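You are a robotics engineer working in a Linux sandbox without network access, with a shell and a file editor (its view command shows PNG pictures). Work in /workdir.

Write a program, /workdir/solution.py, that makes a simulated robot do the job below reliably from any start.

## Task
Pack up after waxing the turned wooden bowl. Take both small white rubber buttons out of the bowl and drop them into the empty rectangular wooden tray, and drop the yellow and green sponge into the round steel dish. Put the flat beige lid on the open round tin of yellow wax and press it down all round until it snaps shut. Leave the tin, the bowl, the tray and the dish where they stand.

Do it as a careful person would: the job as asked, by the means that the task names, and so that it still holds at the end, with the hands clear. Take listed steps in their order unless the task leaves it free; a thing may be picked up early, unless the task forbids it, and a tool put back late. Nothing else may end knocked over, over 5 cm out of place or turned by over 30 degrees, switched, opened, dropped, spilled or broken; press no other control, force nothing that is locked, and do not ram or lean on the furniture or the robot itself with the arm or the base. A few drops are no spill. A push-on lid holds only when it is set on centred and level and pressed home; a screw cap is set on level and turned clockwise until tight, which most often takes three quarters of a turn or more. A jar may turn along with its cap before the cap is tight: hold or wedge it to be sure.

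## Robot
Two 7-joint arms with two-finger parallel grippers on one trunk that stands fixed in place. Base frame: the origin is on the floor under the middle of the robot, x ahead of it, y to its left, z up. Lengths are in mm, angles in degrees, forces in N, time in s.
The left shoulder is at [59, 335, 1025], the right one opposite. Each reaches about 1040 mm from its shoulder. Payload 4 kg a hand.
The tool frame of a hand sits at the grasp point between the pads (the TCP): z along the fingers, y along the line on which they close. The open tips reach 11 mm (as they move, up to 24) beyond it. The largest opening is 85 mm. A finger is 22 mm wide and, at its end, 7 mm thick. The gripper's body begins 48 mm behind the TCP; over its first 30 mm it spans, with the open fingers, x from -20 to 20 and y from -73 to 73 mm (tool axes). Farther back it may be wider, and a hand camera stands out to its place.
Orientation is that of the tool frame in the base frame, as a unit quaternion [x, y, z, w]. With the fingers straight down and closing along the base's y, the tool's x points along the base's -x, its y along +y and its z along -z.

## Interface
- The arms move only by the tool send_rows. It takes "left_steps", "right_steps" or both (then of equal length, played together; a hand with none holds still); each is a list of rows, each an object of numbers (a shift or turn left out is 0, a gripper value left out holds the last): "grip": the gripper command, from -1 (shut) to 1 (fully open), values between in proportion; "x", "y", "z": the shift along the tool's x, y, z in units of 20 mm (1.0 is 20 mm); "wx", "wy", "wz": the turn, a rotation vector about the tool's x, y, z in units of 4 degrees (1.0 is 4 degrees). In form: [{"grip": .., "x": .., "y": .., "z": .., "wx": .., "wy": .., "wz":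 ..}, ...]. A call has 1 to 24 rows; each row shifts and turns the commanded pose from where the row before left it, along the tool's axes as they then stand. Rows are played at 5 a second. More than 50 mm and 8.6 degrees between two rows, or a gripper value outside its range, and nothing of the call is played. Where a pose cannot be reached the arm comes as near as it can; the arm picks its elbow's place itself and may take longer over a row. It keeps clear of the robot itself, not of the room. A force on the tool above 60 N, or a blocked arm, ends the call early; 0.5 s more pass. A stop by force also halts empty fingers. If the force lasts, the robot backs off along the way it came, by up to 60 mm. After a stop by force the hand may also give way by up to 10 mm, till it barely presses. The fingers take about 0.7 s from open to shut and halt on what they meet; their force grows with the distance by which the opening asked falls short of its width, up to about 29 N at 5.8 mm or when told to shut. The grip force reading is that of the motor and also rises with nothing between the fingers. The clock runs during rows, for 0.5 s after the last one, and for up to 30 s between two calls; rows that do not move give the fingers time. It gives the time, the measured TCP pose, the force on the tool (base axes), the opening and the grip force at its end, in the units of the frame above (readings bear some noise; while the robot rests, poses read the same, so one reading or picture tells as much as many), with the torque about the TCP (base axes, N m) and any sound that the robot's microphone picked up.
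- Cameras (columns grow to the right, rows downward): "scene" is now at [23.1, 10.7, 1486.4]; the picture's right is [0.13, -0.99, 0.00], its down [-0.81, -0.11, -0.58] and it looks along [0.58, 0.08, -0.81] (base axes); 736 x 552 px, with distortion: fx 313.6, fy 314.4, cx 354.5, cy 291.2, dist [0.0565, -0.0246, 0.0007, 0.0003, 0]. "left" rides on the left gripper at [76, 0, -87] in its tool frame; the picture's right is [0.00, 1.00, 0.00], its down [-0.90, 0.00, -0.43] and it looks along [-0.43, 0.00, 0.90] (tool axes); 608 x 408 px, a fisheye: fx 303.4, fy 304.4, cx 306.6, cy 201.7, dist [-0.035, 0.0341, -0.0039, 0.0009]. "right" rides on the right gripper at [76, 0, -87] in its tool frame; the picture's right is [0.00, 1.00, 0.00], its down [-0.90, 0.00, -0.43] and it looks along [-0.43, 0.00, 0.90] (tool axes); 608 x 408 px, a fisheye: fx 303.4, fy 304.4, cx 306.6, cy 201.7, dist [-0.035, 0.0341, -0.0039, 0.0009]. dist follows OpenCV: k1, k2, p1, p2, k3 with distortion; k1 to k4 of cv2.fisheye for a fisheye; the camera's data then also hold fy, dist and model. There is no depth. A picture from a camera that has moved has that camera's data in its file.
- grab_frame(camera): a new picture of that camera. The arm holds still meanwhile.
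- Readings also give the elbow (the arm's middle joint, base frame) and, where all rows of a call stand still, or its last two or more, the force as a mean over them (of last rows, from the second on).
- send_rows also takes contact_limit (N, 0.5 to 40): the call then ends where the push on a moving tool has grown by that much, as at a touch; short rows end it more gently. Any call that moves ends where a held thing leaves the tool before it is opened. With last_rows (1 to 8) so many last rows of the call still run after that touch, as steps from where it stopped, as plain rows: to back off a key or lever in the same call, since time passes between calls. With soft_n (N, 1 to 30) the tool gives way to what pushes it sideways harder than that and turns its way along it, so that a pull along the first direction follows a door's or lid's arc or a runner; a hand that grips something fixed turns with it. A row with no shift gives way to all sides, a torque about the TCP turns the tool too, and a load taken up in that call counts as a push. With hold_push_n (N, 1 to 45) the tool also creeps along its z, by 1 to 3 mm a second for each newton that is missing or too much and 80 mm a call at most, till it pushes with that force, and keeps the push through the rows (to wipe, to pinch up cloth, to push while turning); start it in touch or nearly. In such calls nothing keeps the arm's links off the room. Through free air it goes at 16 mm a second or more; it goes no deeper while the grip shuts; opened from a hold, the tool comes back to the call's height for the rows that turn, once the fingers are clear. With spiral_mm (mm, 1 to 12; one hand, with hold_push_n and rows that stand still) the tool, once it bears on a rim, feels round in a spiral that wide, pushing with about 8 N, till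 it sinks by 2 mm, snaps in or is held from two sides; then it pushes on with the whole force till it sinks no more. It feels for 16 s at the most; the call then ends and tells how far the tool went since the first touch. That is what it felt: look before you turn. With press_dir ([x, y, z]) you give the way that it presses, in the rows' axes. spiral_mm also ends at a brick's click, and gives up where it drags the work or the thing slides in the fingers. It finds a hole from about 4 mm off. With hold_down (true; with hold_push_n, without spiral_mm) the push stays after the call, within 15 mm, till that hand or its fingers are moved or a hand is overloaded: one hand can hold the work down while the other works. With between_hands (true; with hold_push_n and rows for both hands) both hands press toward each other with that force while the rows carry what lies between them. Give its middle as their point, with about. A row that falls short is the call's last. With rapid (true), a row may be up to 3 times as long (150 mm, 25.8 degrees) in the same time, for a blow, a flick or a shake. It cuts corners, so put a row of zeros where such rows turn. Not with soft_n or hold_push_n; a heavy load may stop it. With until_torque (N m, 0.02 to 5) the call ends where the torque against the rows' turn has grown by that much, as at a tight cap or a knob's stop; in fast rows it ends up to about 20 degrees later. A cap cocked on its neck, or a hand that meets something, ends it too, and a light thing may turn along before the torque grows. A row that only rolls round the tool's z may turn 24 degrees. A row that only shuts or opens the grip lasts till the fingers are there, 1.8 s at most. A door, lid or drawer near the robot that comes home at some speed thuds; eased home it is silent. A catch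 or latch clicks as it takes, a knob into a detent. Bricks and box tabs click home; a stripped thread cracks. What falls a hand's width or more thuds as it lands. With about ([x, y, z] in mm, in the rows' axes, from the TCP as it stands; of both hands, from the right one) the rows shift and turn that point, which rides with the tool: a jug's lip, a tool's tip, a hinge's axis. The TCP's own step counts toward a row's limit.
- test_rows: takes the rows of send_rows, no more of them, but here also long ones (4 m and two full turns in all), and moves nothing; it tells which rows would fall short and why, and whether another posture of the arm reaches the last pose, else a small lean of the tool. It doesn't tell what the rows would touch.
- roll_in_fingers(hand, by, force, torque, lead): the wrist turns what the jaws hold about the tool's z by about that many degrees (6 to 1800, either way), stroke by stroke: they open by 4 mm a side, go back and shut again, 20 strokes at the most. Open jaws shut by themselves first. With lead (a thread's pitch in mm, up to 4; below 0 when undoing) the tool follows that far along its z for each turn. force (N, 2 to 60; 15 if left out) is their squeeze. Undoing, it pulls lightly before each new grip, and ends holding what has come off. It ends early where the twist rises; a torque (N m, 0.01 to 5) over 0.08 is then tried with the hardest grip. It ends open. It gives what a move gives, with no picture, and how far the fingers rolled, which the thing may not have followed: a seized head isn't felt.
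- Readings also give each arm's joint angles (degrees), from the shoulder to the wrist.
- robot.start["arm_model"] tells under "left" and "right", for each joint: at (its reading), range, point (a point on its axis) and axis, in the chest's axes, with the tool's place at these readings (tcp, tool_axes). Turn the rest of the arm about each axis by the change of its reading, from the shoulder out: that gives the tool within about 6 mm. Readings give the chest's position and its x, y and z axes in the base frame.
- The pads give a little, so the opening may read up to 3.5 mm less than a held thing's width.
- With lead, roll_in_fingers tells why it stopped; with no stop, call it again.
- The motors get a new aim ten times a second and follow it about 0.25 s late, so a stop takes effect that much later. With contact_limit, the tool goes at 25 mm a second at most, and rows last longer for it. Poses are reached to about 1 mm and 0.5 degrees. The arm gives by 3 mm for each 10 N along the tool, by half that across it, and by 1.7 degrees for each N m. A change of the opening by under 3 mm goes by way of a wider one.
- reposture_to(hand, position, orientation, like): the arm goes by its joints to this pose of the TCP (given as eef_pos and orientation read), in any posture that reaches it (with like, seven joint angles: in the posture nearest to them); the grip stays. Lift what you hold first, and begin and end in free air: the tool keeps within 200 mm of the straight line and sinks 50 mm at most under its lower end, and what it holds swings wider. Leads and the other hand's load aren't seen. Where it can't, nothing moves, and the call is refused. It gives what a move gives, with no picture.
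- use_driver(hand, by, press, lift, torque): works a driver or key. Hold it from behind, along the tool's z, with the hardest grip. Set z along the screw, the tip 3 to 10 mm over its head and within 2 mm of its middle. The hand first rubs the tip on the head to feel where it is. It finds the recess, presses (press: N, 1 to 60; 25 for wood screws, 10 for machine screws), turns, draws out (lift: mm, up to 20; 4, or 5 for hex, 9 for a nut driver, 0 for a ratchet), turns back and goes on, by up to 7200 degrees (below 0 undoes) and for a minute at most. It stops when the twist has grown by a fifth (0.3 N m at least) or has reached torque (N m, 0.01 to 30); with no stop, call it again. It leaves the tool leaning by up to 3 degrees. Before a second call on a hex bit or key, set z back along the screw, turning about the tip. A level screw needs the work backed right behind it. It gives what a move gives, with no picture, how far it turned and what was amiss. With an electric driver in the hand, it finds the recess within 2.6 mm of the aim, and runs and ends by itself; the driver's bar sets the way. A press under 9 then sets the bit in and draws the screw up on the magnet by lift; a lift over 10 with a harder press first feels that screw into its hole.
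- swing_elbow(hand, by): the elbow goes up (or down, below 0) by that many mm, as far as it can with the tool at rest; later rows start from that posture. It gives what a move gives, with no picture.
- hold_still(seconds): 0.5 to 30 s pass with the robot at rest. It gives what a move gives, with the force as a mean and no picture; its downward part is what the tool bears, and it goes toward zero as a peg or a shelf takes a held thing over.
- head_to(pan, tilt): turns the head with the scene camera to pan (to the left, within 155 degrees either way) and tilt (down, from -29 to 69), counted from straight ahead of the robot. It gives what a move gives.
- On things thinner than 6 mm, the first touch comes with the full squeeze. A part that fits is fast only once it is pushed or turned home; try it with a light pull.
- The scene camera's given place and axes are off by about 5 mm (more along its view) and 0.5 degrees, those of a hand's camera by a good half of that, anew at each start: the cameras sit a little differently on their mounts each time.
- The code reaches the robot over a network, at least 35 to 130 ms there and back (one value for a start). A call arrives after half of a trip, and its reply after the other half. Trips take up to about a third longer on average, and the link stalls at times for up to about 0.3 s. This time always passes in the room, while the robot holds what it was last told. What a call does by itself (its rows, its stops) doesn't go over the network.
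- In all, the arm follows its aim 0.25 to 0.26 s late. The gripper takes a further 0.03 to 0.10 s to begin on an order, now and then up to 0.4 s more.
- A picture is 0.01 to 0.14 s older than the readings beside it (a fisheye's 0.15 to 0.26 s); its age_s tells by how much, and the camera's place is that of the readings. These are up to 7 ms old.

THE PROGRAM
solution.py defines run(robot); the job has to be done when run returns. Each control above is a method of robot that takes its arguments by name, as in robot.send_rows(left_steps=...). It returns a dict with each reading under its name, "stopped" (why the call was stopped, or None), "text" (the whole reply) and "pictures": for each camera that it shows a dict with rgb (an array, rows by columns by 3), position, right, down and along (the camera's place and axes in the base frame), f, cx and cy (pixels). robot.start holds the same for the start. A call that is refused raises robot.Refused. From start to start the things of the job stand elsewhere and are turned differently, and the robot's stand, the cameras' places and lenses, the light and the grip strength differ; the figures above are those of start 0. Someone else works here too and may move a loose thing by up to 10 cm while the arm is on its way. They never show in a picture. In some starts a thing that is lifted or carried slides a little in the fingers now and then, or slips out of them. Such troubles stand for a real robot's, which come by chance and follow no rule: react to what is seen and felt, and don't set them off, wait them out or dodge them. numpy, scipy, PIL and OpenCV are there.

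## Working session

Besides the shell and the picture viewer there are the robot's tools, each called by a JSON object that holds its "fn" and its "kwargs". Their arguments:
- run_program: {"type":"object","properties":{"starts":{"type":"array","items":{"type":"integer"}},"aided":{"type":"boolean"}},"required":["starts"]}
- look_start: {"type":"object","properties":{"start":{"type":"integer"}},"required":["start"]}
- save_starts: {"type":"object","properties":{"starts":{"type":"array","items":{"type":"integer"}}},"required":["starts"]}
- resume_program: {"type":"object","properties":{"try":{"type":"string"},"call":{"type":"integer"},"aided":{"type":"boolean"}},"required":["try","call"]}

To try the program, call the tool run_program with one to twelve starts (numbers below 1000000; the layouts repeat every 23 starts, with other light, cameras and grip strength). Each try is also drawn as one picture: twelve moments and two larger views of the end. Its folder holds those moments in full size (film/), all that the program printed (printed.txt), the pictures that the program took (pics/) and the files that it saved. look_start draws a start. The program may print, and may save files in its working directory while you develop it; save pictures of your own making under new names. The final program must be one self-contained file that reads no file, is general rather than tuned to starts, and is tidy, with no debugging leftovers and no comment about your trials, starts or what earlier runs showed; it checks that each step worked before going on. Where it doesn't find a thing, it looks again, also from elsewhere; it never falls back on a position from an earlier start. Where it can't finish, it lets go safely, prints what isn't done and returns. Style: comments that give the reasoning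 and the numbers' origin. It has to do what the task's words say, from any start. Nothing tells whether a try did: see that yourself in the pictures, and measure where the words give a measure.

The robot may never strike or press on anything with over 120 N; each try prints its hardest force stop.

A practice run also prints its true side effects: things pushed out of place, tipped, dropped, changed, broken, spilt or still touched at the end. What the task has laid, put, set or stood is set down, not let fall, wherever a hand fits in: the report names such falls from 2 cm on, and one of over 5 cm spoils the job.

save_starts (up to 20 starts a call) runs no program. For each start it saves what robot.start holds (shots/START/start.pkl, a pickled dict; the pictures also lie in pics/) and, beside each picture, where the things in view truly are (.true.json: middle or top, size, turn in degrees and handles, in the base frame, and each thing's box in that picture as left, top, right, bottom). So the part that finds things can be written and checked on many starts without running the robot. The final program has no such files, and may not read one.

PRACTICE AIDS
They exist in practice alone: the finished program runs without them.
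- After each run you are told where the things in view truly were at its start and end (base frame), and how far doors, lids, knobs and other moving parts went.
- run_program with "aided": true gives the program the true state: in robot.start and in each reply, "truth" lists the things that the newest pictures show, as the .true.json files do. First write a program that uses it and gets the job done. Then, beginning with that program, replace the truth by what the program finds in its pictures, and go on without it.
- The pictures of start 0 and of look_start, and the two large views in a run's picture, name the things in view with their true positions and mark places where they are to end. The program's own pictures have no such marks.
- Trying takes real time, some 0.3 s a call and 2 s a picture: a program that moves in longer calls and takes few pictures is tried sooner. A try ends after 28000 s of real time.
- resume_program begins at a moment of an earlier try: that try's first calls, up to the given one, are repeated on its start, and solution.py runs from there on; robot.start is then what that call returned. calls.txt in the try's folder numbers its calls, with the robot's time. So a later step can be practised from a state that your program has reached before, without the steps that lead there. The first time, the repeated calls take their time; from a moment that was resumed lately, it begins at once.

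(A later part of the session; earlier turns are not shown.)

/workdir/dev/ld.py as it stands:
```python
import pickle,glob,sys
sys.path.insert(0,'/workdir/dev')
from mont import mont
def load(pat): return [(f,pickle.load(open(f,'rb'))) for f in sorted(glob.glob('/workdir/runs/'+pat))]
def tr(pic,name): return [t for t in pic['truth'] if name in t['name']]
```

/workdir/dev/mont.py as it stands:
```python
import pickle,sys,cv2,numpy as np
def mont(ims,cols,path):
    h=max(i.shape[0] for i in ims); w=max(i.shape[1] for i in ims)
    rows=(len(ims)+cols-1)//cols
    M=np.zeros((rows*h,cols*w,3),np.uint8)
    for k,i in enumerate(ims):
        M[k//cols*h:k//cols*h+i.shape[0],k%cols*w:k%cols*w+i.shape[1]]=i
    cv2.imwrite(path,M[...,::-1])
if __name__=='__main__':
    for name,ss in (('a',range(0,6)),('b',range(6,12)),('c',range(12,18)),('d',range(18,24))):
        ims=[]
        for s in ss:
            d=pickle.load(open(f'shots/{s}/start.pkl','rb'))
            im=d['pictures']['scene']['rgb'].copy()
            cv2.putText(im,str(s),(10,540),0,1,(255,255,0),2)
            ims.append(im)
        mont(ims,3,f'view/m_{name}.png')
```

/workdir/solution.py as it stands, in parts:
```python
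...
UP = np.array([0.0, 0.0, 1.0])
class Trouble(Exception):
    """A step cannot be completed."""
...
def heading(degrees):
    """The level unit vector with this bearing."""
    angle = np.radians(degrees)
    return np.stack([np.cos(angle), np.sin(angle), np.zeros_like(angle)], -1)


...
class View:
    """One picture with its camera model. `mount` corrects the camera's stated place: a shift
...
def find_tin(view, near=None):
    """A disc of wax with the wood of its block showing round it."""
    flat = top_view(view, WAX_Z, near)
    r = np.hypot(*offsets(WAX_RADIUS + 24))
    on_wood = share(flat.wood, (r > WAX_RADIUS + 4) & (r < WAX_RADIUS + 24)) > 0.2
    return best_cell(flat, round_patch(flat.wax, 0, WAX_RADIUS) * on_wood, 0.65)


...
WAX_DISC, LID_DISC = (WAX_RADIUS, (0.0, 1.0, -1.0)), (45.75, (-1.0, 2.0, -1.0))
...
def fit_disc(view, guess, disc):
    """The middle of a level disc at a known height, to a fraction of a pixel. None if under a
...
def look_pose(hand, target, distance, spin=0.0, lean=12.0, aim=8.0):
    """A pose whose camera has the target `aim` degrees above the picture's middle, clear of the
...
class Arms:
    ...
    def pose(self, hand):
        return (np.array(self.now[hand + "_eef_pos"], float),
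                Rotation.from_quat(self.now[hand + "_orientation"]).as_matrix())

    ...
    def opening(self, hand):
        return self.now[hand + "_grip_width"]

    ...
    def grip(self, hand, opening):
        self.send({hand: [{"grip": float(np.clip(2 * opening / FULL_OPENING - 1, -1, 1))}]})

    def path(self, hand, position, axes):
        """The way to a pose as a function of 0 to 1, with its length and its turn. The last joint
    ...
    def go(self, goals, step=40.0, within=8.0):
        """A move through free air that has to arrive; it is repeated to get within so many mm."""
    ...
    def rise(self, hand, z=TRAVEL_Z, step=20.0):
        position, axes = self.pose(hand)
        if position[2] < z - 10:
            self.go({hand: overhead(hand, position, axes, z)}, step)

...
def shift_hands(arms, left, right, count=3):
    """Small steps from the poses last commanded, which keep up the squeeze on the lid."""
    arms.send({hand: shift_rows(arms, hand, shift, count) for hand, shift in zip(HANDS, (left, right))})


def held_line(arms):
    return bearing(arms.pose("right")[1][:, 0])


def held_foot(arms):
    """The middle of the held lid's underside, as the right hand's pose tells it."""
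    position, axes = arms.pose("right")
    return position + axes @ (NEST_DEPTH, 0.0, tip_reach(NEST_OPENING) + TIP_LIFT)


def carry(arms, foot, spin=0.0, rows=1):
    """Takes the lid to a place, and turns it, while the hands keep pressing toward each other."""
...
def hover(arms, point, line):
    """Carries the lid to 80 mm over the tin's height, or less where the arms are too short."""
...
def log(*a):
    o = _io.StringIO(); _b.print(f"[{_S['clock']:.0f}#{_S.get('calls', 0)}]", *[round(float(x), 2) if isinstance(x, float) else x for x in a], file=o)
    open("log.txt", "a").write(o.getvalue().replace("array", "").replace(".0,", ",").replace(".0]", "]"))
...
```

{"fn": "run_program", "kwargs": {"starts": [43,44,45,46,47,49,51,53,54,62]}}

```text
start 43: the program ran to its end; ended at 357 s after 234 calls; force stops 0; side effects: none; picture: runs/029_start43/film.png
truly, at the start (base frame, mm): tin of beeswax polish middle [617.0, -145.0, 927.0], turned 110.0 degrees; rubber gripping button middle [728.0, 130.0, 874.0], turned -90.0 degrees; button tray middle [622.0, 559.0, 863.0], turned -78.0 degrees; rubber gripping button middle [772.0, 130.0, 874.0], turned -90.0 degrees; waxing sponge middle [750.0, 82.0, 870.0]; steel parts dish middle [824.0, -152.0, 873.0], turned 168.0 degrees; cherry bowl blank middle [630.0, -150.0, 882.0], turned -90.0 degrees; wax tin lid middle [580.0, -340.0, 855.0], turned -90.0 degrees
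truly, at the end (base frame, mm): tin of beeswax polish middle [617.0, -145.0, 927.0], turned 110.0 degrees; rubber gripping button middle [627.0, 531.0, 872.0], turned -25.0 degrees; button tray middle [622.0, 559.0, 863.0], turned -78.0 degrees; rubber gripping button middle [613.0, 587.0, 872.0], turned 20.0 degrees; waxing sponge middle [822.0, -147.0, 867.0]; steel parts dish middle [824.0, -152.0, 873.0], turned 168.0 degrees; drilled plywood strip middle [600.0, -600.0, 858.0], turned -90.0 degrees
truly, parts that move: tool drawer slides from 0 (shut) to 330 (open) mm: 0 at the start, 0 to 0 on the way, 0 at the end; third plywood jaw slides from 0 (shut) to 18 (open) mm: 0 at the start, 0 to 0 on the way, 0 at the end; fourth plywood jaw slides from 0 (shut) to 18 (open) mm: -0 at the start, -0 to -0 on the way, -0 at the end; second plywood jaw slides from 0 (shut) to 18 (open) mm: 0 at the start, 0 to 0 on the way, 0 at the end; first plywood jaw slides from 0 (shut) to 18 (open) mm: 0 at the start, 0 to 0 on the way, 0 at the end; fixings drawer slides from 0 (shut) to 330 (open) mm: 0 at the start, 0 to 0 on the way, 0 at the end; drill stop button slides from 0 (shut) to 3 (open) mm: -0 at the start, -0 to -0 on the way, -0 at the end; drill spindle turns from 0 (shut) to 360 (open) degrees: 0 at the start, 0 to 0 on the way, 0 at the end

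start 44: the program ran to its end; ended at 341 s after 229 calls; force stops 0; side effects: none; picture: runs/029_start44/film.png
truly, at the start (base frame, mm): tin of beeswax polish middle [555.0, -100.0, 927.0], turned -90.0 degrees; rubber gripping button middle [678.0, 180.0, 874.0], turned -90.0 degrees; button tray middle [540.0, 400.0, 863.0], turned -179.0 degrees; rubber gripping button middle [722.0, 180.0, 874.0], turned -90.0 degrees; waxing sponge middle [700.0, 132.0, 870.0]; steel parts dish middle [780.0, -120.0, 873.0], turned -90.0 degrees; cherry bowl blank middle [580.0, -100.0, 882.0], turned -90.0 degrees; wax tin lid middle [530.0, -290.0, 855.0], turned -90.0 degrees; turned cherry bowl middle [700.0, 150.0, 882.0], turned -90.0 degrees; tool drawer middle [629.0, 100.0, 719.0], slid to 0.0 (shut 0.0, open 330.0)
truly, at the end (base frame, mm): tin of beeswax polish middle [556.0, -99.0, 927.0], turned -89.0 degrees; rubber gripping button middle [570.0, 402.0, 872.0], turned -36.0 degrees; button tray middle [540.0, 400.0, 863.0], turned -179.0 degrees; rubber gripping button middle [512.0, 399.0, 872.0], turned -128.0 degrees; waxing sponge middle [782.0, -121.0, 867.0]; steel parts dish middle [780.0, -120.0, 873.0], turned -90.0 degrees; drilled plywood strip middle [550.0, -550.0, 858.0], turned -90.0 degrees
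truly, parts that move: tool drawer slides from 0 (shut) to 330 (open) mm: 0 at the start, 0 to 0 on the way, 0 at the end; third plywood jaw slides from 0 (shut) to 18 (open) mm: 0 at the start, 0 to 0 on the way, 0 at the end; fourth plywood jaw slides from 0 (shut) to 18 (open) mm: -0 at the start, -0 to -0 on the way, -0 at the end; second plywood jaw slides from 0 (shut) to 18 (open) mm: 0 at the start, 0 to 0 on the way, 0 at the end; first plywood jaw slides from 0 (shut) to 18 (open) mm: 0 at the start, 0 to 0 on the way, 0 at the end; fixings drawer slides from 0 (shut) to 330 (open) mm: 0 at the start, 0 to 0 on the way, 0 at the end; press ram slides from 0 (shut) to 29 (open) mm: 0 at the start, 0 to 0 on the way, 0 at the end; finishing drawer slides from 0 (shut) to 330 (open) mm: 0 at the start, 0 to 0 on the way, 0 at the end

start 45: the program ran to its end; ended at 367 s after 247 calls; force stops 0; side effects: none; picture: runs/029_start45/film.png
truly, at the start (base frame, mm): tin of beeswax polish middle [622.0, -135.0, 927.0], turned 6.0 degrees; rubber gripping button middle [728.0, 130.0, 874.0], turned -90.0 degrees; button tray middle [557.0, 377.0, 863.0], turned 97.0 degrees; rubber gripping button middle [772.0, 130.0, 874.0], turned -90.0 degrees; waxing sponge middle [750.0, 82.0, 870.0]; steel parts dish middle [830.0, -170.0, 873.0], turned -90.0 degrees; cherry bowl blank middle [630.0, -150.0, 882.0], turned -90.0 degrees
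truly, at the end (base frame, mm): tin of beeswax polish middle [622.0, -139.0, 927.0], turned 5.0 degrees; rubber gripping button middle [560.0, 349.0, 872.0], turned -11.0 degrees; button tray middle [557.0, 377.0, 863.0], turned 97.0 degrees; rubber gripping button middle [555.0, 406.0, 872.0], turned 3.0 degrees; waxing sponge middle [833.0, -163.0, 867.0]; steel parts dish middle [830.0, -170.0, 873.0], turned -90.0 degrees; drilled plywood strip middle [600.0, -600.0, 858.0], turned -90.0 degrees
truly, parts that move: tool drawer slides from 0 (shut) to 330 (open) mm: 0 at the start, 0 to 0 on the way, 0 at the end; third plywood jaw slides from 0 (shut) to 18 (open) mm: 0 at the start, 0 to 0 on the way, 0 at the end; fourth plywood jaw slides from 0 (shut) to 18 (open) mm: -0 at the start, -0 to -0 on the way, -0 at the end; second plywood jaw slides from 0 (shut) to 18 (open) mm: 0 at the start, 0 to 0 on the way, 0 at the end; first plywood jaw slides from 0 (shut) to 18 (open) mm: 0 at the start, 0 to 0 on the way, 0 at the end; fixings drawer slides from 0 (shut) to 330 (open) mm: 0 at the start, 0 to 0 on the way, 0 at the end; press ram slides from 0 (shut) to 29 (open) mm: 0 at the start, 0 to 0 on the way, 0 at the end; finishing drawer slides from 0 (shut) to 330 (open) mm: 0 at the start, 0 to 0 on the way, 0 at the end

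start 46: the program ran to its end; ended at 351 s after 240 calls; force stops 0; side effects: none; picture: runs/029_start46/film.png
truly, at the start (base frame, mm): tin of beeswax polish middle [584.0, -123.0, 927.0], turned -99.0 degrees; rubber gripping button middle [678.0, 180.0, 874.0], turned -90.0 degrees; button tray middle [581.0, 534.0, 863.0], turned 89.0 degrees; rubber gripping button middle [722.0, 180.0, 874.0], turned -90.0 degrees; waxing sponge middle [700.0, 132.0, 870.0]; steel parts dish middle [771.0, -133.0, 873.0], turned -115.0 degrees; cherry bowl blank middle [580.0, -100.0, 882.0], turned -90.0 degrees; wax tin lid middle [530.0, -290.0, 855.0], turned -90.0 degrees; turned cherry bowl middle [700.0, 150.0, 882.0], turned -90.0 degrees
truly, at the end (base frame, mm): tin of beeswax polish middle [581.0, -124.0, 927.0], turned -99.0 degrees; rubber gripping button middle [584.0, 564.0, 872.0], turned 8.0 degrees; button tray middle [581.0, 534.0, 863.0], turned 89.0 degrees; rubber gripping button middle [581.0, 503.0, 872.0], turned -119.0 degrees; waxing sponge middle [771.0, -133.0, 867.0]; steel parts dish middle [771.0, -133.0, 873.0], turned -115.0 degrees; drilled plywood strip middle [550.0, -550.0, 858.0], turned -90.0 degrees
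truly, parts that move: press ram slides from 0 (shut) to 29 (open) mm: 0 at the start, 0 to 0 on the way, 0 at the end; tool drawer slides from 0 (shut) to 330 (open) mm: 0 at the start, 0 to 0 on the way, 0 at the end; fourth plywood jaw slides from 0 (shut) to 18 (open) mm: -0 at the start, -0 to -0 on the way, -0 at the end; third plywood jaw slides from 0 (shut) to 18 (open) mm: 0 at the start, 0 to 0 on the way, 0 at the end; slotted anvil plate turns from 0 (shut) to 270 (open) degrees: 0 at the start, 0 to 0 on the way, 0 at the end; second plywood jaw slides from 0 (shut) to 18 (open) mm: 0 at the start, 0 to 0 on the way, 0 at the end; fixings drawer slides from 0 (shut) to 330 (open) mm: 0 at the start, 0 to 0 on the way, 0 at the end; drill stop button slides from 0 (shut) to 3 (open) mm: -0 at the start, -0 to -0 on the way, -0 at the end

start 47: the program ran to its end; ended at 352 s after 239 calls; force stops 0; side effects: none; picture: runs/029_start47/film.png
truly, at the start (base frame, mm): tin of beeswax polish middle [663.0, -154.0, 927.0], turned -177.0 degrees; rubber gripping button middle [778.0, 130.0, 874.0], turned -90.0 degrees; button tray middle [601.0, 391.0, 863.0], turned -70.0 degrees; rubber gripping button middle [822.0, 130.0, 874.0], turned -90.0 degrees; waxing sponge middle [800.0, 82.0, 870.0]; steel parts dish middle [880.0, -170.0, 873.0], turned -90.0 degrees; cherry bowl blank middle [680.0, -150.0, 882.0], turned -90.0 degrees; wax tin lid middle [630.0, -340.0, 855.0], turned -90.0 degrees
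truly, at the end (base frame, mm): tin of beeswax polish middle [661.0, -154.0, 927.0], turned -176.0 degrees; rubber gripping button middle [612.0, 364.0, 872.0], turned -12.0 degrees; button tray middle [601.0, 391.0, 863.0], turned -70.0 degrees; rubber gripping button middle [596.0, 407.0, 864.0], turned 9.0 degrees; waxing sponge middle [877.0, -169.0, 867.0]; steel parts dish middle [880.0, -170.0, 873.0], turned -90.0 degrees; drilled plywood strip middle [650.0, -600.0, 858.0], turned -90.0 degrees
truly, parts that move: tool drawer slides from 0 (shut) to 330 (open) mm: 0 at the start, 0 to 0 on the way, 0 at the end; third plywood jaw slides from 0 (shut) to 18 (open) mm: 0 at the start, 0 to 0 on the way, 0 at the end; fourth plywood jaw slides from 0 (shut) to 18 (open) mm: -0 at the start, -0 to -0 on the way, -0 at the end; second plywood jaw slides from 0 (shut) to 18 (open) mm: 0 at the start, 0 to 0 on the way, 0 at the end; first plywood jaw slides from 0 (shut) to 18 (open) mm: 0 at the start, 0 to 0 on the way, 0 at the end; fixings drawer slides from 0 (shut) to 330 (open) mm: 0 at the start, 0 to 0 on the way, 0 at the end; press ram slides from 0 (shut) to 29 (open) mm: 0 at the start, 0 to 0 on the way, 0 at the end; finishing drawer slides from 0 (shut) to 330 (open) mm: 0 at the start, 0 to 0 on the way, 0 at the end

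start 49: the program ran to its end; ended at 376 s after 252 calls; force stops 0; side effects: none; picture: runs/029_start49/film.png
truly, at the start (base frame, mm): tin of beeswax polish middle [609.0, -129.0, 927.0], turned -88.0 degrees; rubber gripping button middle [728.0, 130.0, 874.0], turned -90.0 degrees; button tray middle [627.0, 396.0, 863.0], turned 160.0 degrees; rubber gripping button middle [772.0, 130.0, 874.0], turned -90.0 degrees; waxing sponge middle [750.0, 82.0, 870.0]; steel parts dish middle [830.0, -170.0, 873.0], turned -90.0 degrees; cherry bowl blank middle [630.0, -150.0, 882.0], turned -90.0 degrees; wax tin lid middle [580.0, -340.0, 855.0], turned -90.0 degrees; turned cherry bowl middle [750.0, 100.0, 882.0], turned -90.0 degrees
truly, at the end (base frame, mm): tin of beeswax polish middle [614.0, -158.0, 927.0], turned -85.0 degrees; rubber gripping button middle [655.0, 383.0, 872.0], turned -8.0 degrees; button tray middle [627.0, 396.0, 863.0], turned 160.0 degrees; rubber gripping button middle [600.0, 411.0, 872.0], turned 3.0 degrees; waxing sponge middle [831.0, -175.0, 867.0]; steel parts dish middle [830.0, -170.0, 873.0], turned -90.0 degrees; drilled plywood strip middle [600.0, -600.0, 858.0], turned -90.0 degrees
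truly, parts that move: tool drawer slides from 0 (shut) to 330 (open) mm: 0 at the start, 0 to 0 on the way, 0 at the end; third plywood jaw slides from 0 (shut) to 18 (open) mm: 0 at the start, 0 to 0 on the way, 0 at the end; fourth plywood jaw slides from 0 (shut) to 18 (open) mm: -0 at the start, -0 to -0 on the way, -0 at the end; press ram slides from 0 (shut) to 29 (open) mm: 0 at the start, 0 to 0 on the way, 0 at the end; second plywood jaw slides from 0 (shut) to 18 (open) mm: 0 at the start, 0 to 0 on the way, 0 at the end; fixings drawer slides from 0 (shut) to 330 (open) mm: 0 at the start, 0 to 0 on the way, 0 at the end; drill table slides from 0 (shut) to 32 (open) mm: 0 at the start, 0 to 0 on the way, 0 at the end; drill spindle turns from 0 (shut) to 360 (open) degrees: 0 at the start, 0 to 0 on the way, 0 at the end

start 51: the program ran to its end; ended at 358 s after 232 calls; force stops 0; side effects: none; picture: runs/029_start51/film.png
truly, at the start (base frame, mm): tin of beeswax polish middle [628.0, -96.0, 927.0], turned -147.0 degrees; rubber gripping button middle [728.0, 180.0, 874.0], turned -90.0 degrees; button tray middle [692.0, 447.0, 863.0], turned -1.0 degrees; rubber gripping button middle [772.0, 180.0, 874.0], turned -90.0 degrees; waxing sponge middle [750.0, 132.0, 870.0]; steel parts dish middle [830.0, -120.0, 873.0], turned -90.0 degrees; drilled plywood strip middle [600.0, -550.0, 858.0], turned -90.0 degrees
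truly, at the end (base frame, mm): tin of beeswax polish middle [626.0, -96.0, 927.0], turned -147.0 degrees; rubber gripping button middle [661.0, 446.0, 872.0], turned -6.0 degrees; button tray middle [692.0, 447.0, 863.0], turned -1.0 degrees; rubber gripping button middle [719.0, 449.0, 872.0], turned 12.0 degrees; waxing sponge middle [834.0, -119.0, 867.0]; steel parts dish middle [830.0, -120.0, 873.0], turned -90.0 degrees; drilled plywood strip middle [600.0, -550.0, 858.0], turned -90.0 degrees
truly, parts that move: tool drawer slides from 0 (shut) to 330 (open) mm: 0 at the start, 0 to 0 on the way, 0 at the end; third plywood jaw slides from 0 (shut) to 18 (open) mm: 0 at the start, 0 to 0 on the way, 0 at the end; fourth plywood jaw slides from 0 (shut) to 18 (open) mm: -0 at the start, -0 to -0 on the way, -0 at the end; press ram slides from 0 (shut) to 29 (open) mm: 0 at the start, 0 to 0 on the way, 0 at the end; second plywood jaw slides from 0 (shut) to 18 (open) mm: 0 at the start, 0 to 0 on the way, 0 at the end; first plywood jaw slides from 0 (shut) to 18 (open) mm: 0 at the start, 0 to 0 on the way, 0 at the end; fixings drawer slides from 0 (shut) to 330 (open) mm: 0 at the start, 0 to 0 on the way, 0 at the end; drill stop button slides from 0 (shut) to 3 (open) mm: -0 at the start, -0 to -0 on the way, -0 at the end

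start 53: the program ran to its end; ended at 355 s after 242 calls; force stops 0; side effects: none; picture: runs/029_start53/film.png
truly, at the start (base frame, mm): tin of beeswax polish middle [601.0, -139.0, 927.0], turned 73.0 degrees; rubber gripping button middle [678.0, 130.0, 874.0], turned -90.0 degrees; button tray middle [559.0, 512.0, 863.0], turned 49.0 degrees; rubber gripping button middle [722.0, 130.0, 874.0], turned -90.0 degrees; waxing sponge middle [700.0, 82.0, 870.0]; steel parts dish middle [780.0, -170.0, 873.0], turned -90.0 degrees; cherry bowl blank middle [580.0, -150.0, 882.0], turned -90.0 degrees; wax tin lid middle [530.0, -340.0, 855.0], turned -90.0 degrees; turned cherry bowl middle [700.0, 100.0, 882.0], turned -90.0 degrees
truly, at the end (base frame, mm): tin of beeswax polish middle [600.0, -142.0, 927.0], turned 73.0 degrees; rubber gripping button middle [540.0, 486.0, 872.0], turned 4.0 degrees; button tray middle [559.0, 512.0, 863.0], turned 49.0 degrees; rubber gripping button middle [580.0, 533.0, 872.0], turned -132.0 degrees; waxing sponge middle [782.0, -169.0, 867.0]; steel parts dish middle [780.0, -170.0, 873.0], turned -90.0 degrees; drilled plywood strip middle [550.0, -600.0, 858.0], turned -90.0 degrees
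truly, parts that move: tool drawer slides from 0 (shut) to 330 (open) mm: 0 at the start, 0 to 0 on the way, 0 at the end; third plywood jaw slides from 0 (shut) to 18 (open) mm: 0 at the start, 0 to 0 on the way, 0 at the end; fourth plywood jaw slides from 0 (shut) to 18 (open) mm: -0 at the start, -0 to -0 on the way, -0 at the end; press ram slides from 0 (shut) to 29 (open) mm: 0 at the start, 0 to 0 on the way, 0 at the end; second plywood jaw slides from 0 (shut) to 18 (open) mm: 0 at the start, 0 to 0 on the way, 0 at the end; fixings drawer slides from 0 (shut) to 330 (open) mm: 0 at the start, 0 to 0 on the way, 0 at the end; drill stop button slides from 0 (shut) to 3 (open) mm: -0 at the start, -0 to -0 on the way, -0 at the end; drill spindle turns from 0 (shut) to 360 (open) degrees: 0 at the start, 0 to 0 on the way, 0 at the end

start 54: the program ran to its end; ended at 355 s after 233 calls; force stops 0; side effects: none; picture: runs/029_start54/film.png
truly, at the start (base frame, mm): tin of beeswax polish middle [654.0, -157.0, 927.0], turned 162.0 degrees; rubber gripping button middle [728.0, 130.0, 874.0], turned -90.0 degrees; button tray middle [559.0, 380.0, 863.0], turned 70.0 degrees; rubber gripping button middle [772.0, 130.0, 874.0], turned -90.0 degrees; waxing sponge middle [750.0, 82.0, 870.0]; steel parts dish middle [812.0, -211.0, 873.0], turned -95.0 degrees; cherry bowl blank middle [630.0, -150.0, 882.0], turned -90.0 degrees; wax tin lid middle [580.0, -340.0, 855.0], turned -90.0 degrees
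truly, at the end (base frame, mm): tin of beeswax polish middle [653.0, -156.0, 927.0], turned 162.0 degrees; rubber gripping button middle [550.0, 350.0, 872.0], turned -1.0 degrees; button tray middle [559.0, 380.0, 863.0], turned 70.0 degrees; rubber gripping button middle [570.0, 410.0, 872.0], turned -6.0 degrees; waxing sponge middle [809.0, -212.0, 867.0]; steel parts dish middle [812.0, -211.0, 873.0], turned -95.0 degrees; drilled plywood strip middle [600.0, -600.0, 858.0], turned -90.0 degrees
truly, parts that move: tool drawer slides from 0 (shut) to 330 (open) mm: 0 at the start, 0 to 0 on the way, 0 at the end; third plywood jaw slides from 0 (shut) to 18 (open) mm: 0 at the start, 0 to 0 on the way, 0 at the end; fourth plywood jaw slides from 0 (shut) to 18 (open) mm: -0 at the start, -0 to -0 on the way, -0 at the end; press ram slides from 0 (shut) to 29 (open) mm: 0 at the start, 0 to 0 on the way, 0 at the end; second plywood jaw slides from 0 (shut) to 18 (open) mm: 0 at the start, 0 to 0 on the way, 0 at the end; first plywood jaw slides from 0 (shut) to 18 (open) mm: 0 at the start, 0 to 0 on the way, 0 at the end; fixings drawer slides from 0 (shut) to 330 (open) mm: 0 at the start, 0 to 0 on the way, 0 at the end; slotted anvil plate turns from 0 (shut) to 270 (open) degrees: 0 at the start, 0 to 0 on the way, 0 at the end

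start 62: the program ran to its end; ended at 368 s after 238 calls; force stops 0; side effects: none; picture: runs/029_start62/film.png
truly, at the start (base frame, mm): tin of beeswax polish middle [644.0, -158.0, 927.0], turned 164.0 degrees; rubber gripping button middle [728.0, 130.0, 874.0], turned -90.0 degrees; button tray middle [589.0, 441.0, 863.0], turned -93.0 degrees; rubber gripping button middle [772.0, 130.0, 874.0], turned -90.0 degrees; waxing sponge middle [750.0, 82.0, 870.0]; steel parts dish middle [819.0, -153.0, 873.0], turned 13.0 degrees; drilled plywood strip middle [600.0, -600.0, 858.0], turned -90.0 degrees; turned cherry bowl middle [750.0, 100.0, 882.0], turned -90.0 degrees
truly, at the end (base frame, mm): tin of beeswax polish middle [644.0, -156.0, 927.0], turned 165.0 degrees; rubber gripping button middle [585.0, 412.0, 872.0], turned -5.0 degrees; button tray middle [589.0, 441.0, 863.0], turned -93.0 degrees; rubber gripping button middle [588.0, 472.0, 872.0], turned 10.0 degrees; waxing sponge middle [815.0, -146.0, 867.0]; steel parts dish middle [819.0, -153.0, 873.0], turned 13.0 degrees; drilled plywood strip middle [600.0, -600.0, 858.0], turned -90.0 degrees
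truly, parts that move: tool drawer slides from 0 (shut) to 330 (open) mm: 0 at the start, 0 to 0 on the way, 0 at the end; third plywood jaw slides from 0 (shut) to 18 (open) mm: 0 at the start, 0 to 0 on the way, 0 at the end; fourth plywood jaw slides from 0 (shut) to 18 (open) mm: -0 at the start, -0 to -0 on the way, -0 at the end; press ram slides from 0 (shut) to 29 (open) mm: 0 at the start, 0 to 0 on the way, 0 at the end; second plywood jaw slides from 0 (shut) to 18 (open) mm: 0 at the start, 0 to 0 on the way, 0 at the end; first plywood jaw slides from 0 (shut) to 18 (open) mm: 0 at the start, 0 to 0 on the way, 0 at the end; fixings drawer slides from 0 (shut) to 330 (open) mm: 0 at the start, 0 to 0 on the way, 0 at the end; drill stop button slides from 0 (shut) to 3 (open) mm: -0 at the start, -0 to -0 on the way, -0 at the end
```

```bash
cd /workdir; cp solution.py dev/sol_029.py; grep -E "PRINT|STOP|NOTE|inspect" runs/029*/log.txt | sed 's/.log.txt//; s/\[\]$//' | cut -c10-170; grep -E "tin|wax|inspect|press|mount" runs/029_start49/log.txt | cut -c1-200
```

```text
start43:[297#198] inspect [ 614.3 -142.1  942. ] (([ 613.7, -142.8,  942.9]), ([ 0.5, -0.2])) 
start43:[302#200] NOTE 200 heard: snap
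start43:[352#232] inspect [ 616.3 -142.1  942. ] (([ 615.3, -143.7,  941.7]), ([ 0.5, -0.2])) 
start44:[269#185] STOP 185 stopped in row 3 (right hand): the held thing left the tool; the commanded pose is now the measured one
start44:[283#193] inspect [555.9 -99.9 942. ] (([555. , -99.2, 942.7]), ([ 0.5, -0.7])) 
start44:[288#195] NOTE 195 heard: snap
start44:[335#227] inspect [557.9 -97.9 942. ] (([556.5, -98.2, 941.5]), ([ 0.7, -0.4])) 
start45:[293#200] inspect [ 619.4 -134.6  942. ] (([ 618.9, -132.8,  945.5]), ([ 3.1, -4.6])) 
start45:[308#211] inspect [ 623.4 -136.6  942. ] (([ 621.8, -136.1,  942.3]), ([-0.3, -0.6])) 
start45:[313#213] NOTE 213 heard: snap
start45:[362#245] inspect [ 623.4 -138.6  942. ] (([ 621.7, -138. ,  941.3]), ([-0.3, -0.7])) 
start46:[293#204] inspect [ 583.6 -123.8  942. ] (([ 582.6, -123.2,  942.6]), ([-0.2,  0.2])) 
start46:[297#206] NOTE 206 heard: snap
start46:[345#238] inspect [ 581.6 -125.8  942. ] (([ 579.9, -124.9,  941.6]), ([-0.3,  0. ])) 
start47:[292#203] inspect [ 660.2 -152.7  942. ] (([ 661.1, -153.4,  942.7]), ([ 0.6, -0.6])) 
start47:[298#205] NOTE 205 heard: snap
start47:[347#237] inspect [ 660.2 -154.7  942. ] (([ 659.7, -154.1,  941.5]), ([ 0.2, -0.4])) 
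start49:[316#216] inspect [ 621.3 -157.9  942. ] (([ 620. , -156.8,  942.8]), ([ 0.2, -0.7])) 
start49:[321#218] NOTE 218 heard: snap
start49:[371#250] inspect [ 615.3 -157.9  942. ] (([ 614.5, -158.4,  941.7]), ([ 0.1, -0.7])) 
start51:[298#196] inspect [627.2 -95.6 942. ] (([627.2, -94.8, 942.8]), ([-0. , -0.4])) 
start51:[303#198] NOTE 198 heard: snap
start51:[352#230] inspect [629.2 -95.6 942. ] (([627.2, -95.4, 941.3]), ([-0. , -0.5])) 
start53:[284#195] inspect [ 598.4 -138.2  942. ] (([ 596.6, -136.4,  946. ]), ([ 4.4, -3.4])) 
start53:[298#206] inspect [ 600.4 -138.2  942. ] (([ 599.4, -138.6,  942.6]), ([ 0. , -0.1])) 
start53:[302#208] NOTE 208 heard: snap
start53:[350#240] inspect [ 600.4 -142.2  942. ] (([ 599. , -140.8,  941.4]), ([-0.2, -0.3])) 
start54:[294#197] inspect [ 651.2 -156.   942. ] (([ 651.7, -156.4,  942.4]), ([-0.2, -0.3])) 
start54:[299#199] NOTE 199 heard: snap
start54:[350#231] inspect [ 653.2 -156.   942. ] (([ 651.6, -156.3,  941.1]), ([-0.4, -0.1])) 
start62:[307#202] inspect [ 644.8 -156.1  942. ] (([ 643.4, -156.7,  942.6]), ([ 0.2, -0.5])) 
start62:[312#204] NOTE 204 heard: snap
start62:[363#236] inspect [ 646.8 -156.1  942. ] (([ 644.1, -155.7,  941.6]), ([-0. , -0.4])) 
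[70#40] mount left [ 2.6 -0.  -1.5  0.3 -0.1  0.5] [ 621.3 -155.5  939. ] 0.16 []
[193#126] mount right [ 1.5 -1.1 -4.6 -0.5  0.3  0.3] [ 621.4 -157.9  939. ] 0.16 []
[239#162] tin [ 621.4 -157.9  939. ] [ 621.3 -157.9  939. ] []
[288#195] wax [ 621.3 -157.9  939. ] Spot(at=([ 621.3, -155.9,  939. ]), yaw=0, size=()) [ 621.2 -155.3  939. ] []
[316#216] inspect [ 621.3 -157.9  942. ] (([ 620. , -156.8,  942.8]), ([ 0.2, -0.7])) []
[321#218]   press [ 648.2 -156.6  940.2] [-0.9 -1.  17.8] {'heard', 'snap'}
[328#222]   press [ 593.5 -157.8  940.6] [-3.7 -1.9 17.6] {'heard', 'snap'}
[335#226]   press [ 635.8 -131.8  940.7] [-3.1 -2.6 20.1] {'heard', 'snap'}
[342#230]   press [ 607.3 -181.9  940.8] [-4.2 -0.8 18.5] {'heard', 'snap'}
[349#234]   press [ 605.6 -132.6  940.6] [-2.  -1.7 18.3] {'heard', 'snap'}
[356#238]   press [ 636.8 -180.1  940.7] [-2.7 -1.3 17.6] {'heard', 'snap'}
[363#242]   press [ 619.2 -156.8  940.8] [-3.7 -0.3 18.9] {'heard', 'snap'}
[371#250] inspect [ 615.3 -157.9  942. ] (([ 614.5, -158.4,  941.7]), ([ 0.1, -0.7])) []
```

```bash
cd /workdir; cat > dev/t24.py <<'E'
import sys; sys.path.insert(0,'/workdir/dev'); sys.path.insert(0,'/workdir')
from ld import *
import builtins; P=builtins.print
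from solution import *
ims=[]
for f,p in load('029_start49/snap_0[0-4]*.pkl')[:11]:
    v=View(p); s=find_tin(v,np.array([615,-140,939.]))
    c=s and fit_disc(v,s.at,WAX_DISC)
    P(f[-18:],p['now']['clock'],p['now']['left_eef_pos'],p['now']['left_wrist_force'],s and s.at,c)
    ims.append(cv2.resize(np.asarray(p['rgb']),(456,306)))
mont(ims[:8],4,'view/a.png')
E
python3 dev/t24.py; grep -l "MOVED tin of beeswax polish \[ 663" runs/*/printed.txt; grep -h -B3 -A3 "MOVED tin of beeswax polish \[ 663" runs/*/printed.txt | cut -c1-200
```

```text
snap_005_scene.pkl 16.2 [330.3, 620.5, 1130.1] [-0.3, 0.6, 0.0] [ 607. -128.  939.] [ 605.4 -127.1  939. ]
/snap_009_left.pkl 27.3 [575.8, -101.3, 1095.6] [-1.1, 0.7, -0.8] [ 609. -126.  939.] [ 609.7 -125.1  939. ]
/snap_012_left.pkl 31.4 [602.1, -99.5, 1040.8] [0.0, 0.3, -0.6] [ 611. -128.  939.] [ 611.9 -127.8  939. ]
/snap_016_left.pkl 37.2 [543.7, -71.9, 982.4] [0.5, -0.4, -0.6] [ 621. -152.  939.] [ 621.3 -152.1  939. ]
/snap_020_left.pkl 41.7 [579.9, -100.2, 1015.9] [-0.3, 0.5, 0.1] [ 621. -152.  939.] [ 621.9 -152.4  939. ]
/snap_023_left.pkl 45.9 [581.7, -121.5, 1040.8] [0.3, -0.1, -0.5] [ 619. -154.  939.] [ 618.8 -153.9  939. ]
/snap_026_left.pkl 51.0 [579.9, -101.1, 1094.1] [-0.7, -1.6, 0.9] [ 621. -152.  939.] [ 621.8 -152.5  939. ]
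/snap_029_left.pkl 55.2 [609.0, -122.0, 1038.2] [0.5, -0.8, -0.3] [ 625. -156.  939.] [ 624.2 -155.4  939. ]
/snap_033_left.pkl 61.1 [556.7, -96.2, 982.5] [-0.8, 0.1, 0.3] [ 623. -154.  939.] [ 621.7 -152.9  939. ]
/snap_037_left.pkl 65.5 [591.1, -124.8, 1016.5] [0.5, 0.3, 0.5] [ 623. -152.  939.] [ 622.2 -152.7  939. ]
/snap_040_left.pkl 69.7 [589.2, -145.0, 1039.9] [-0.2, -0.5, 0.0] [ 619. -154.  939.] [ 618.9 -154.2  939. ]
runs/009_start1/printed.txt
MOVED tin of beeswax polish [ 663. -154.  927.] [693.0, -152.0, 927.0] 32.6
BAD right [ 600.6 -339.7 1032.8] [ 598.4 -337.7 1028.7] 0.31433526438201737 None [14.8, 24.5, 24.5, 81.3, -12.5, 64.6, 10.1]
```

View /workdir/view/a.png

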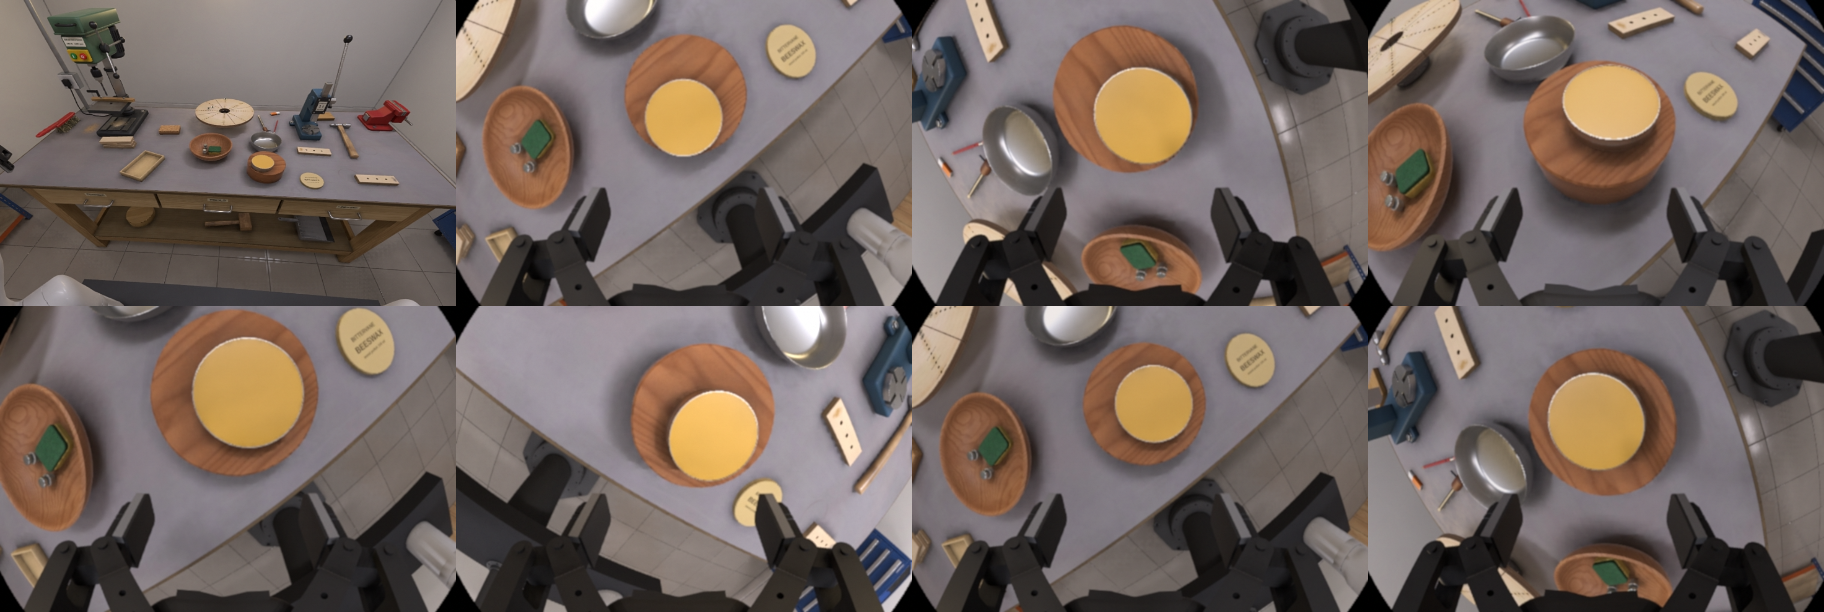

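```bash
cd /workdir; grep -vE "held  |mount|press|  held" runs/025_start15/log.txt | cut -c1-220 | head -14; grep -hE "STOP|slipped|Trying" runs/01[1-2]*/printed.txt | cut -c1-200 | head -20; cat mk.sh; head -c 600 runs/029_start43/calls.txt
```

```text
[53#31] plan 4.4 [727.4  82.2 894.4] (-80.90951017340333, ([ 1.6, -9.9,  0. ])) 37.0 [727.9  79.5 891. ] (19, 19, 34.0) [([728, 80, 874], 0), ([772, 80, 874], 0)] [([750, 32, 870], None)]
[66#37] at [ 0.6 -0.3  0.3] [ 0.1 -0.8 -0.4]
[68#38] gripped 19.0 [-0.2 -0.2  0.3]
[72#40] STOP 40 stopped in row 13 (left hand): the held thing left the tool; the commanded pose is now the measured one
[74#41] PRINT Trying again with the button: a move ended early: stopped in row 13 (left hand): the held thing left the tool; the commanded pose is now the measured one.
[82#49] plan 3.94 [769.2  84.  893. ] (-90.75440413187661, ([  7.9, -15. ,   0. ])) 37.0 [771.4  79.9 891. ] (19, 19, 34.0) [([604, 375, 864], 83), ([772, 80, 874], 0)] [([750, 32, 870], None)]
[93#55] at [-1.7 -1.7  0.2] [ 0.2 -0.2 -0.3]
[94#56] gripped 19.3 [ 0.5 -0.5 -0.8]
[108#63] set [ 0.2 -0.2 -1.4] (0.8919173018110415, ([14.8,  8.3,  0. ])) 18.9
[117#73] there [(([536.5, 326.8, 874. ]), 19.0), (([606. , 371.7, 874. ]), 19.0)] [([604, 375, 864], 83), ([537, 331, 864], 83)] [([750, 32, 870], None)]
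[173#119] plan 4.76 [746.4  33.6 887.4] (-1.947014803064928, ([20. , -0.7,  0. ])) 72.0 [750.5  33.5 883. ] (54, 40, 26.0) [([604, 375, 864], 83), ([537, 331, 864], 83)] [([750, 32, 870], None)]
[182#124] at [ 0.1 -0.4  1.4] [ 0.6 -0.9  0.7]
[185#125] gripped 3.2 [-0.6  0.5  9.2]
[197#134] set [-0.2  1.4  6.2] (7.83552510648855, ([19.8,  2.7,  0. ])) 3.2
    raise Trouble("it slipped out")
<run_path>.Trouble: it slipped out
#!/bin/sh
cd /workdir && cat src/*.py dev/spy.py > solution.py && python3 -c "import ast;ast.parse(open('solution.py').read())" && wc -l solution.py
1 7.1 s reposture_to
2 14.1 s reposture_to
3 15.4 s head_to
4 16.5 s hold_still
5 16.6 s grab_frame
6 25.4 s reposture_to
7 26.4 s send_rows
8 27.5 s hold_still
9 27.6 s grab_frame
10 30.5 s send_rows
11 31.6 s hold_still
12 31.7 s grab_frame
13 35.6 s send_rows
14 36.4 s send_rows
15 37.5 s hold_still
16 37.7 s grab_frame
17 38.6 s send_rows
18 41.0 s send_rows
19 42.1 s hold_still
20 42.3 s grab_frame
21 45.2 s send_rows
22 46.3 s hold_still
23 46.5 s grab_frame
24 47.5 s send_rows
25 50.0 s send_rows
26 51.1 s hold_still
27 51.2 s grab_frame
28 52.5 s send_rows
29 53.5 s send_rows
30 54.6 s
```

```bash
cd /workdir; cat > dev/inj.py <<'E'


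# ---- fault injection, dev only ----
_rng = np.random.default_rng()
_todo = {"button": 2, "sponge": 1, "lid": _LID}
_set_down = set_down
def set_down(bench, hand, kind, container, hold):
    if _todo[kind] > 0 and _SMALL:
        _todo[kind] -= 1
        arms = bench.arms; arms.rise(hand)
        p, a = arms.pose(hand); q, b = look_pose(hand, bench.things[container].at, 250.0, aim=14.0)
        f = _rng.uniform(0.05, 0.85)
        arms.go({hand: arms.path(hand, q, b)[0](f)})
        w = arms.opening(hand)
        arms.grip(hand, w + 35); arms.grip(hand, 0.0 if kind == "button" else w)
        log("INJECT", kind, f, arms.pose(hand)[0])
        raise Trouble("injected slip")
    _set_down(bench, hand, kind, container, hold)
_bring_lid = bring_lid
def bring_lid(bench):
    if _todo["lid"] > 0:
        _todo["lid"] -= 1
        arms = bench.arms; f = _rng.uniform(*_RANGE); p = held_foot(arms)
        if f > 0: hover(arms, p, held_line(arms))
        else: carry(arms, p + _rng.uniform(10, 120) * UP)
        if f > 0: hover(arms, p + f * (bench.things["tin"].at - p), held_line(arms))
        out = heading(held_line(arms)); log("INJECT lid", f, held_foot(arms))
        shift_hands(arms, 5 * out, -5 * out, 1)
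        raise Trouble("injected slip")
    _bring_lid(bench)
E
cat > mki.sh <<'E'
#!/bin/sh
# usage: mki.sh small lid lo hi
cd /workdir && ./mk.sh && printf "\n_SMALL, _LID, _RANGE = $1, $2, ($3, $4)\n" >> solution.py && cat dev/inj.py >> solution.py
E
chmod +x mki.sh; ./mki.sh 1 1 -0.2 1.0
```

```text
1362 solution.py
```

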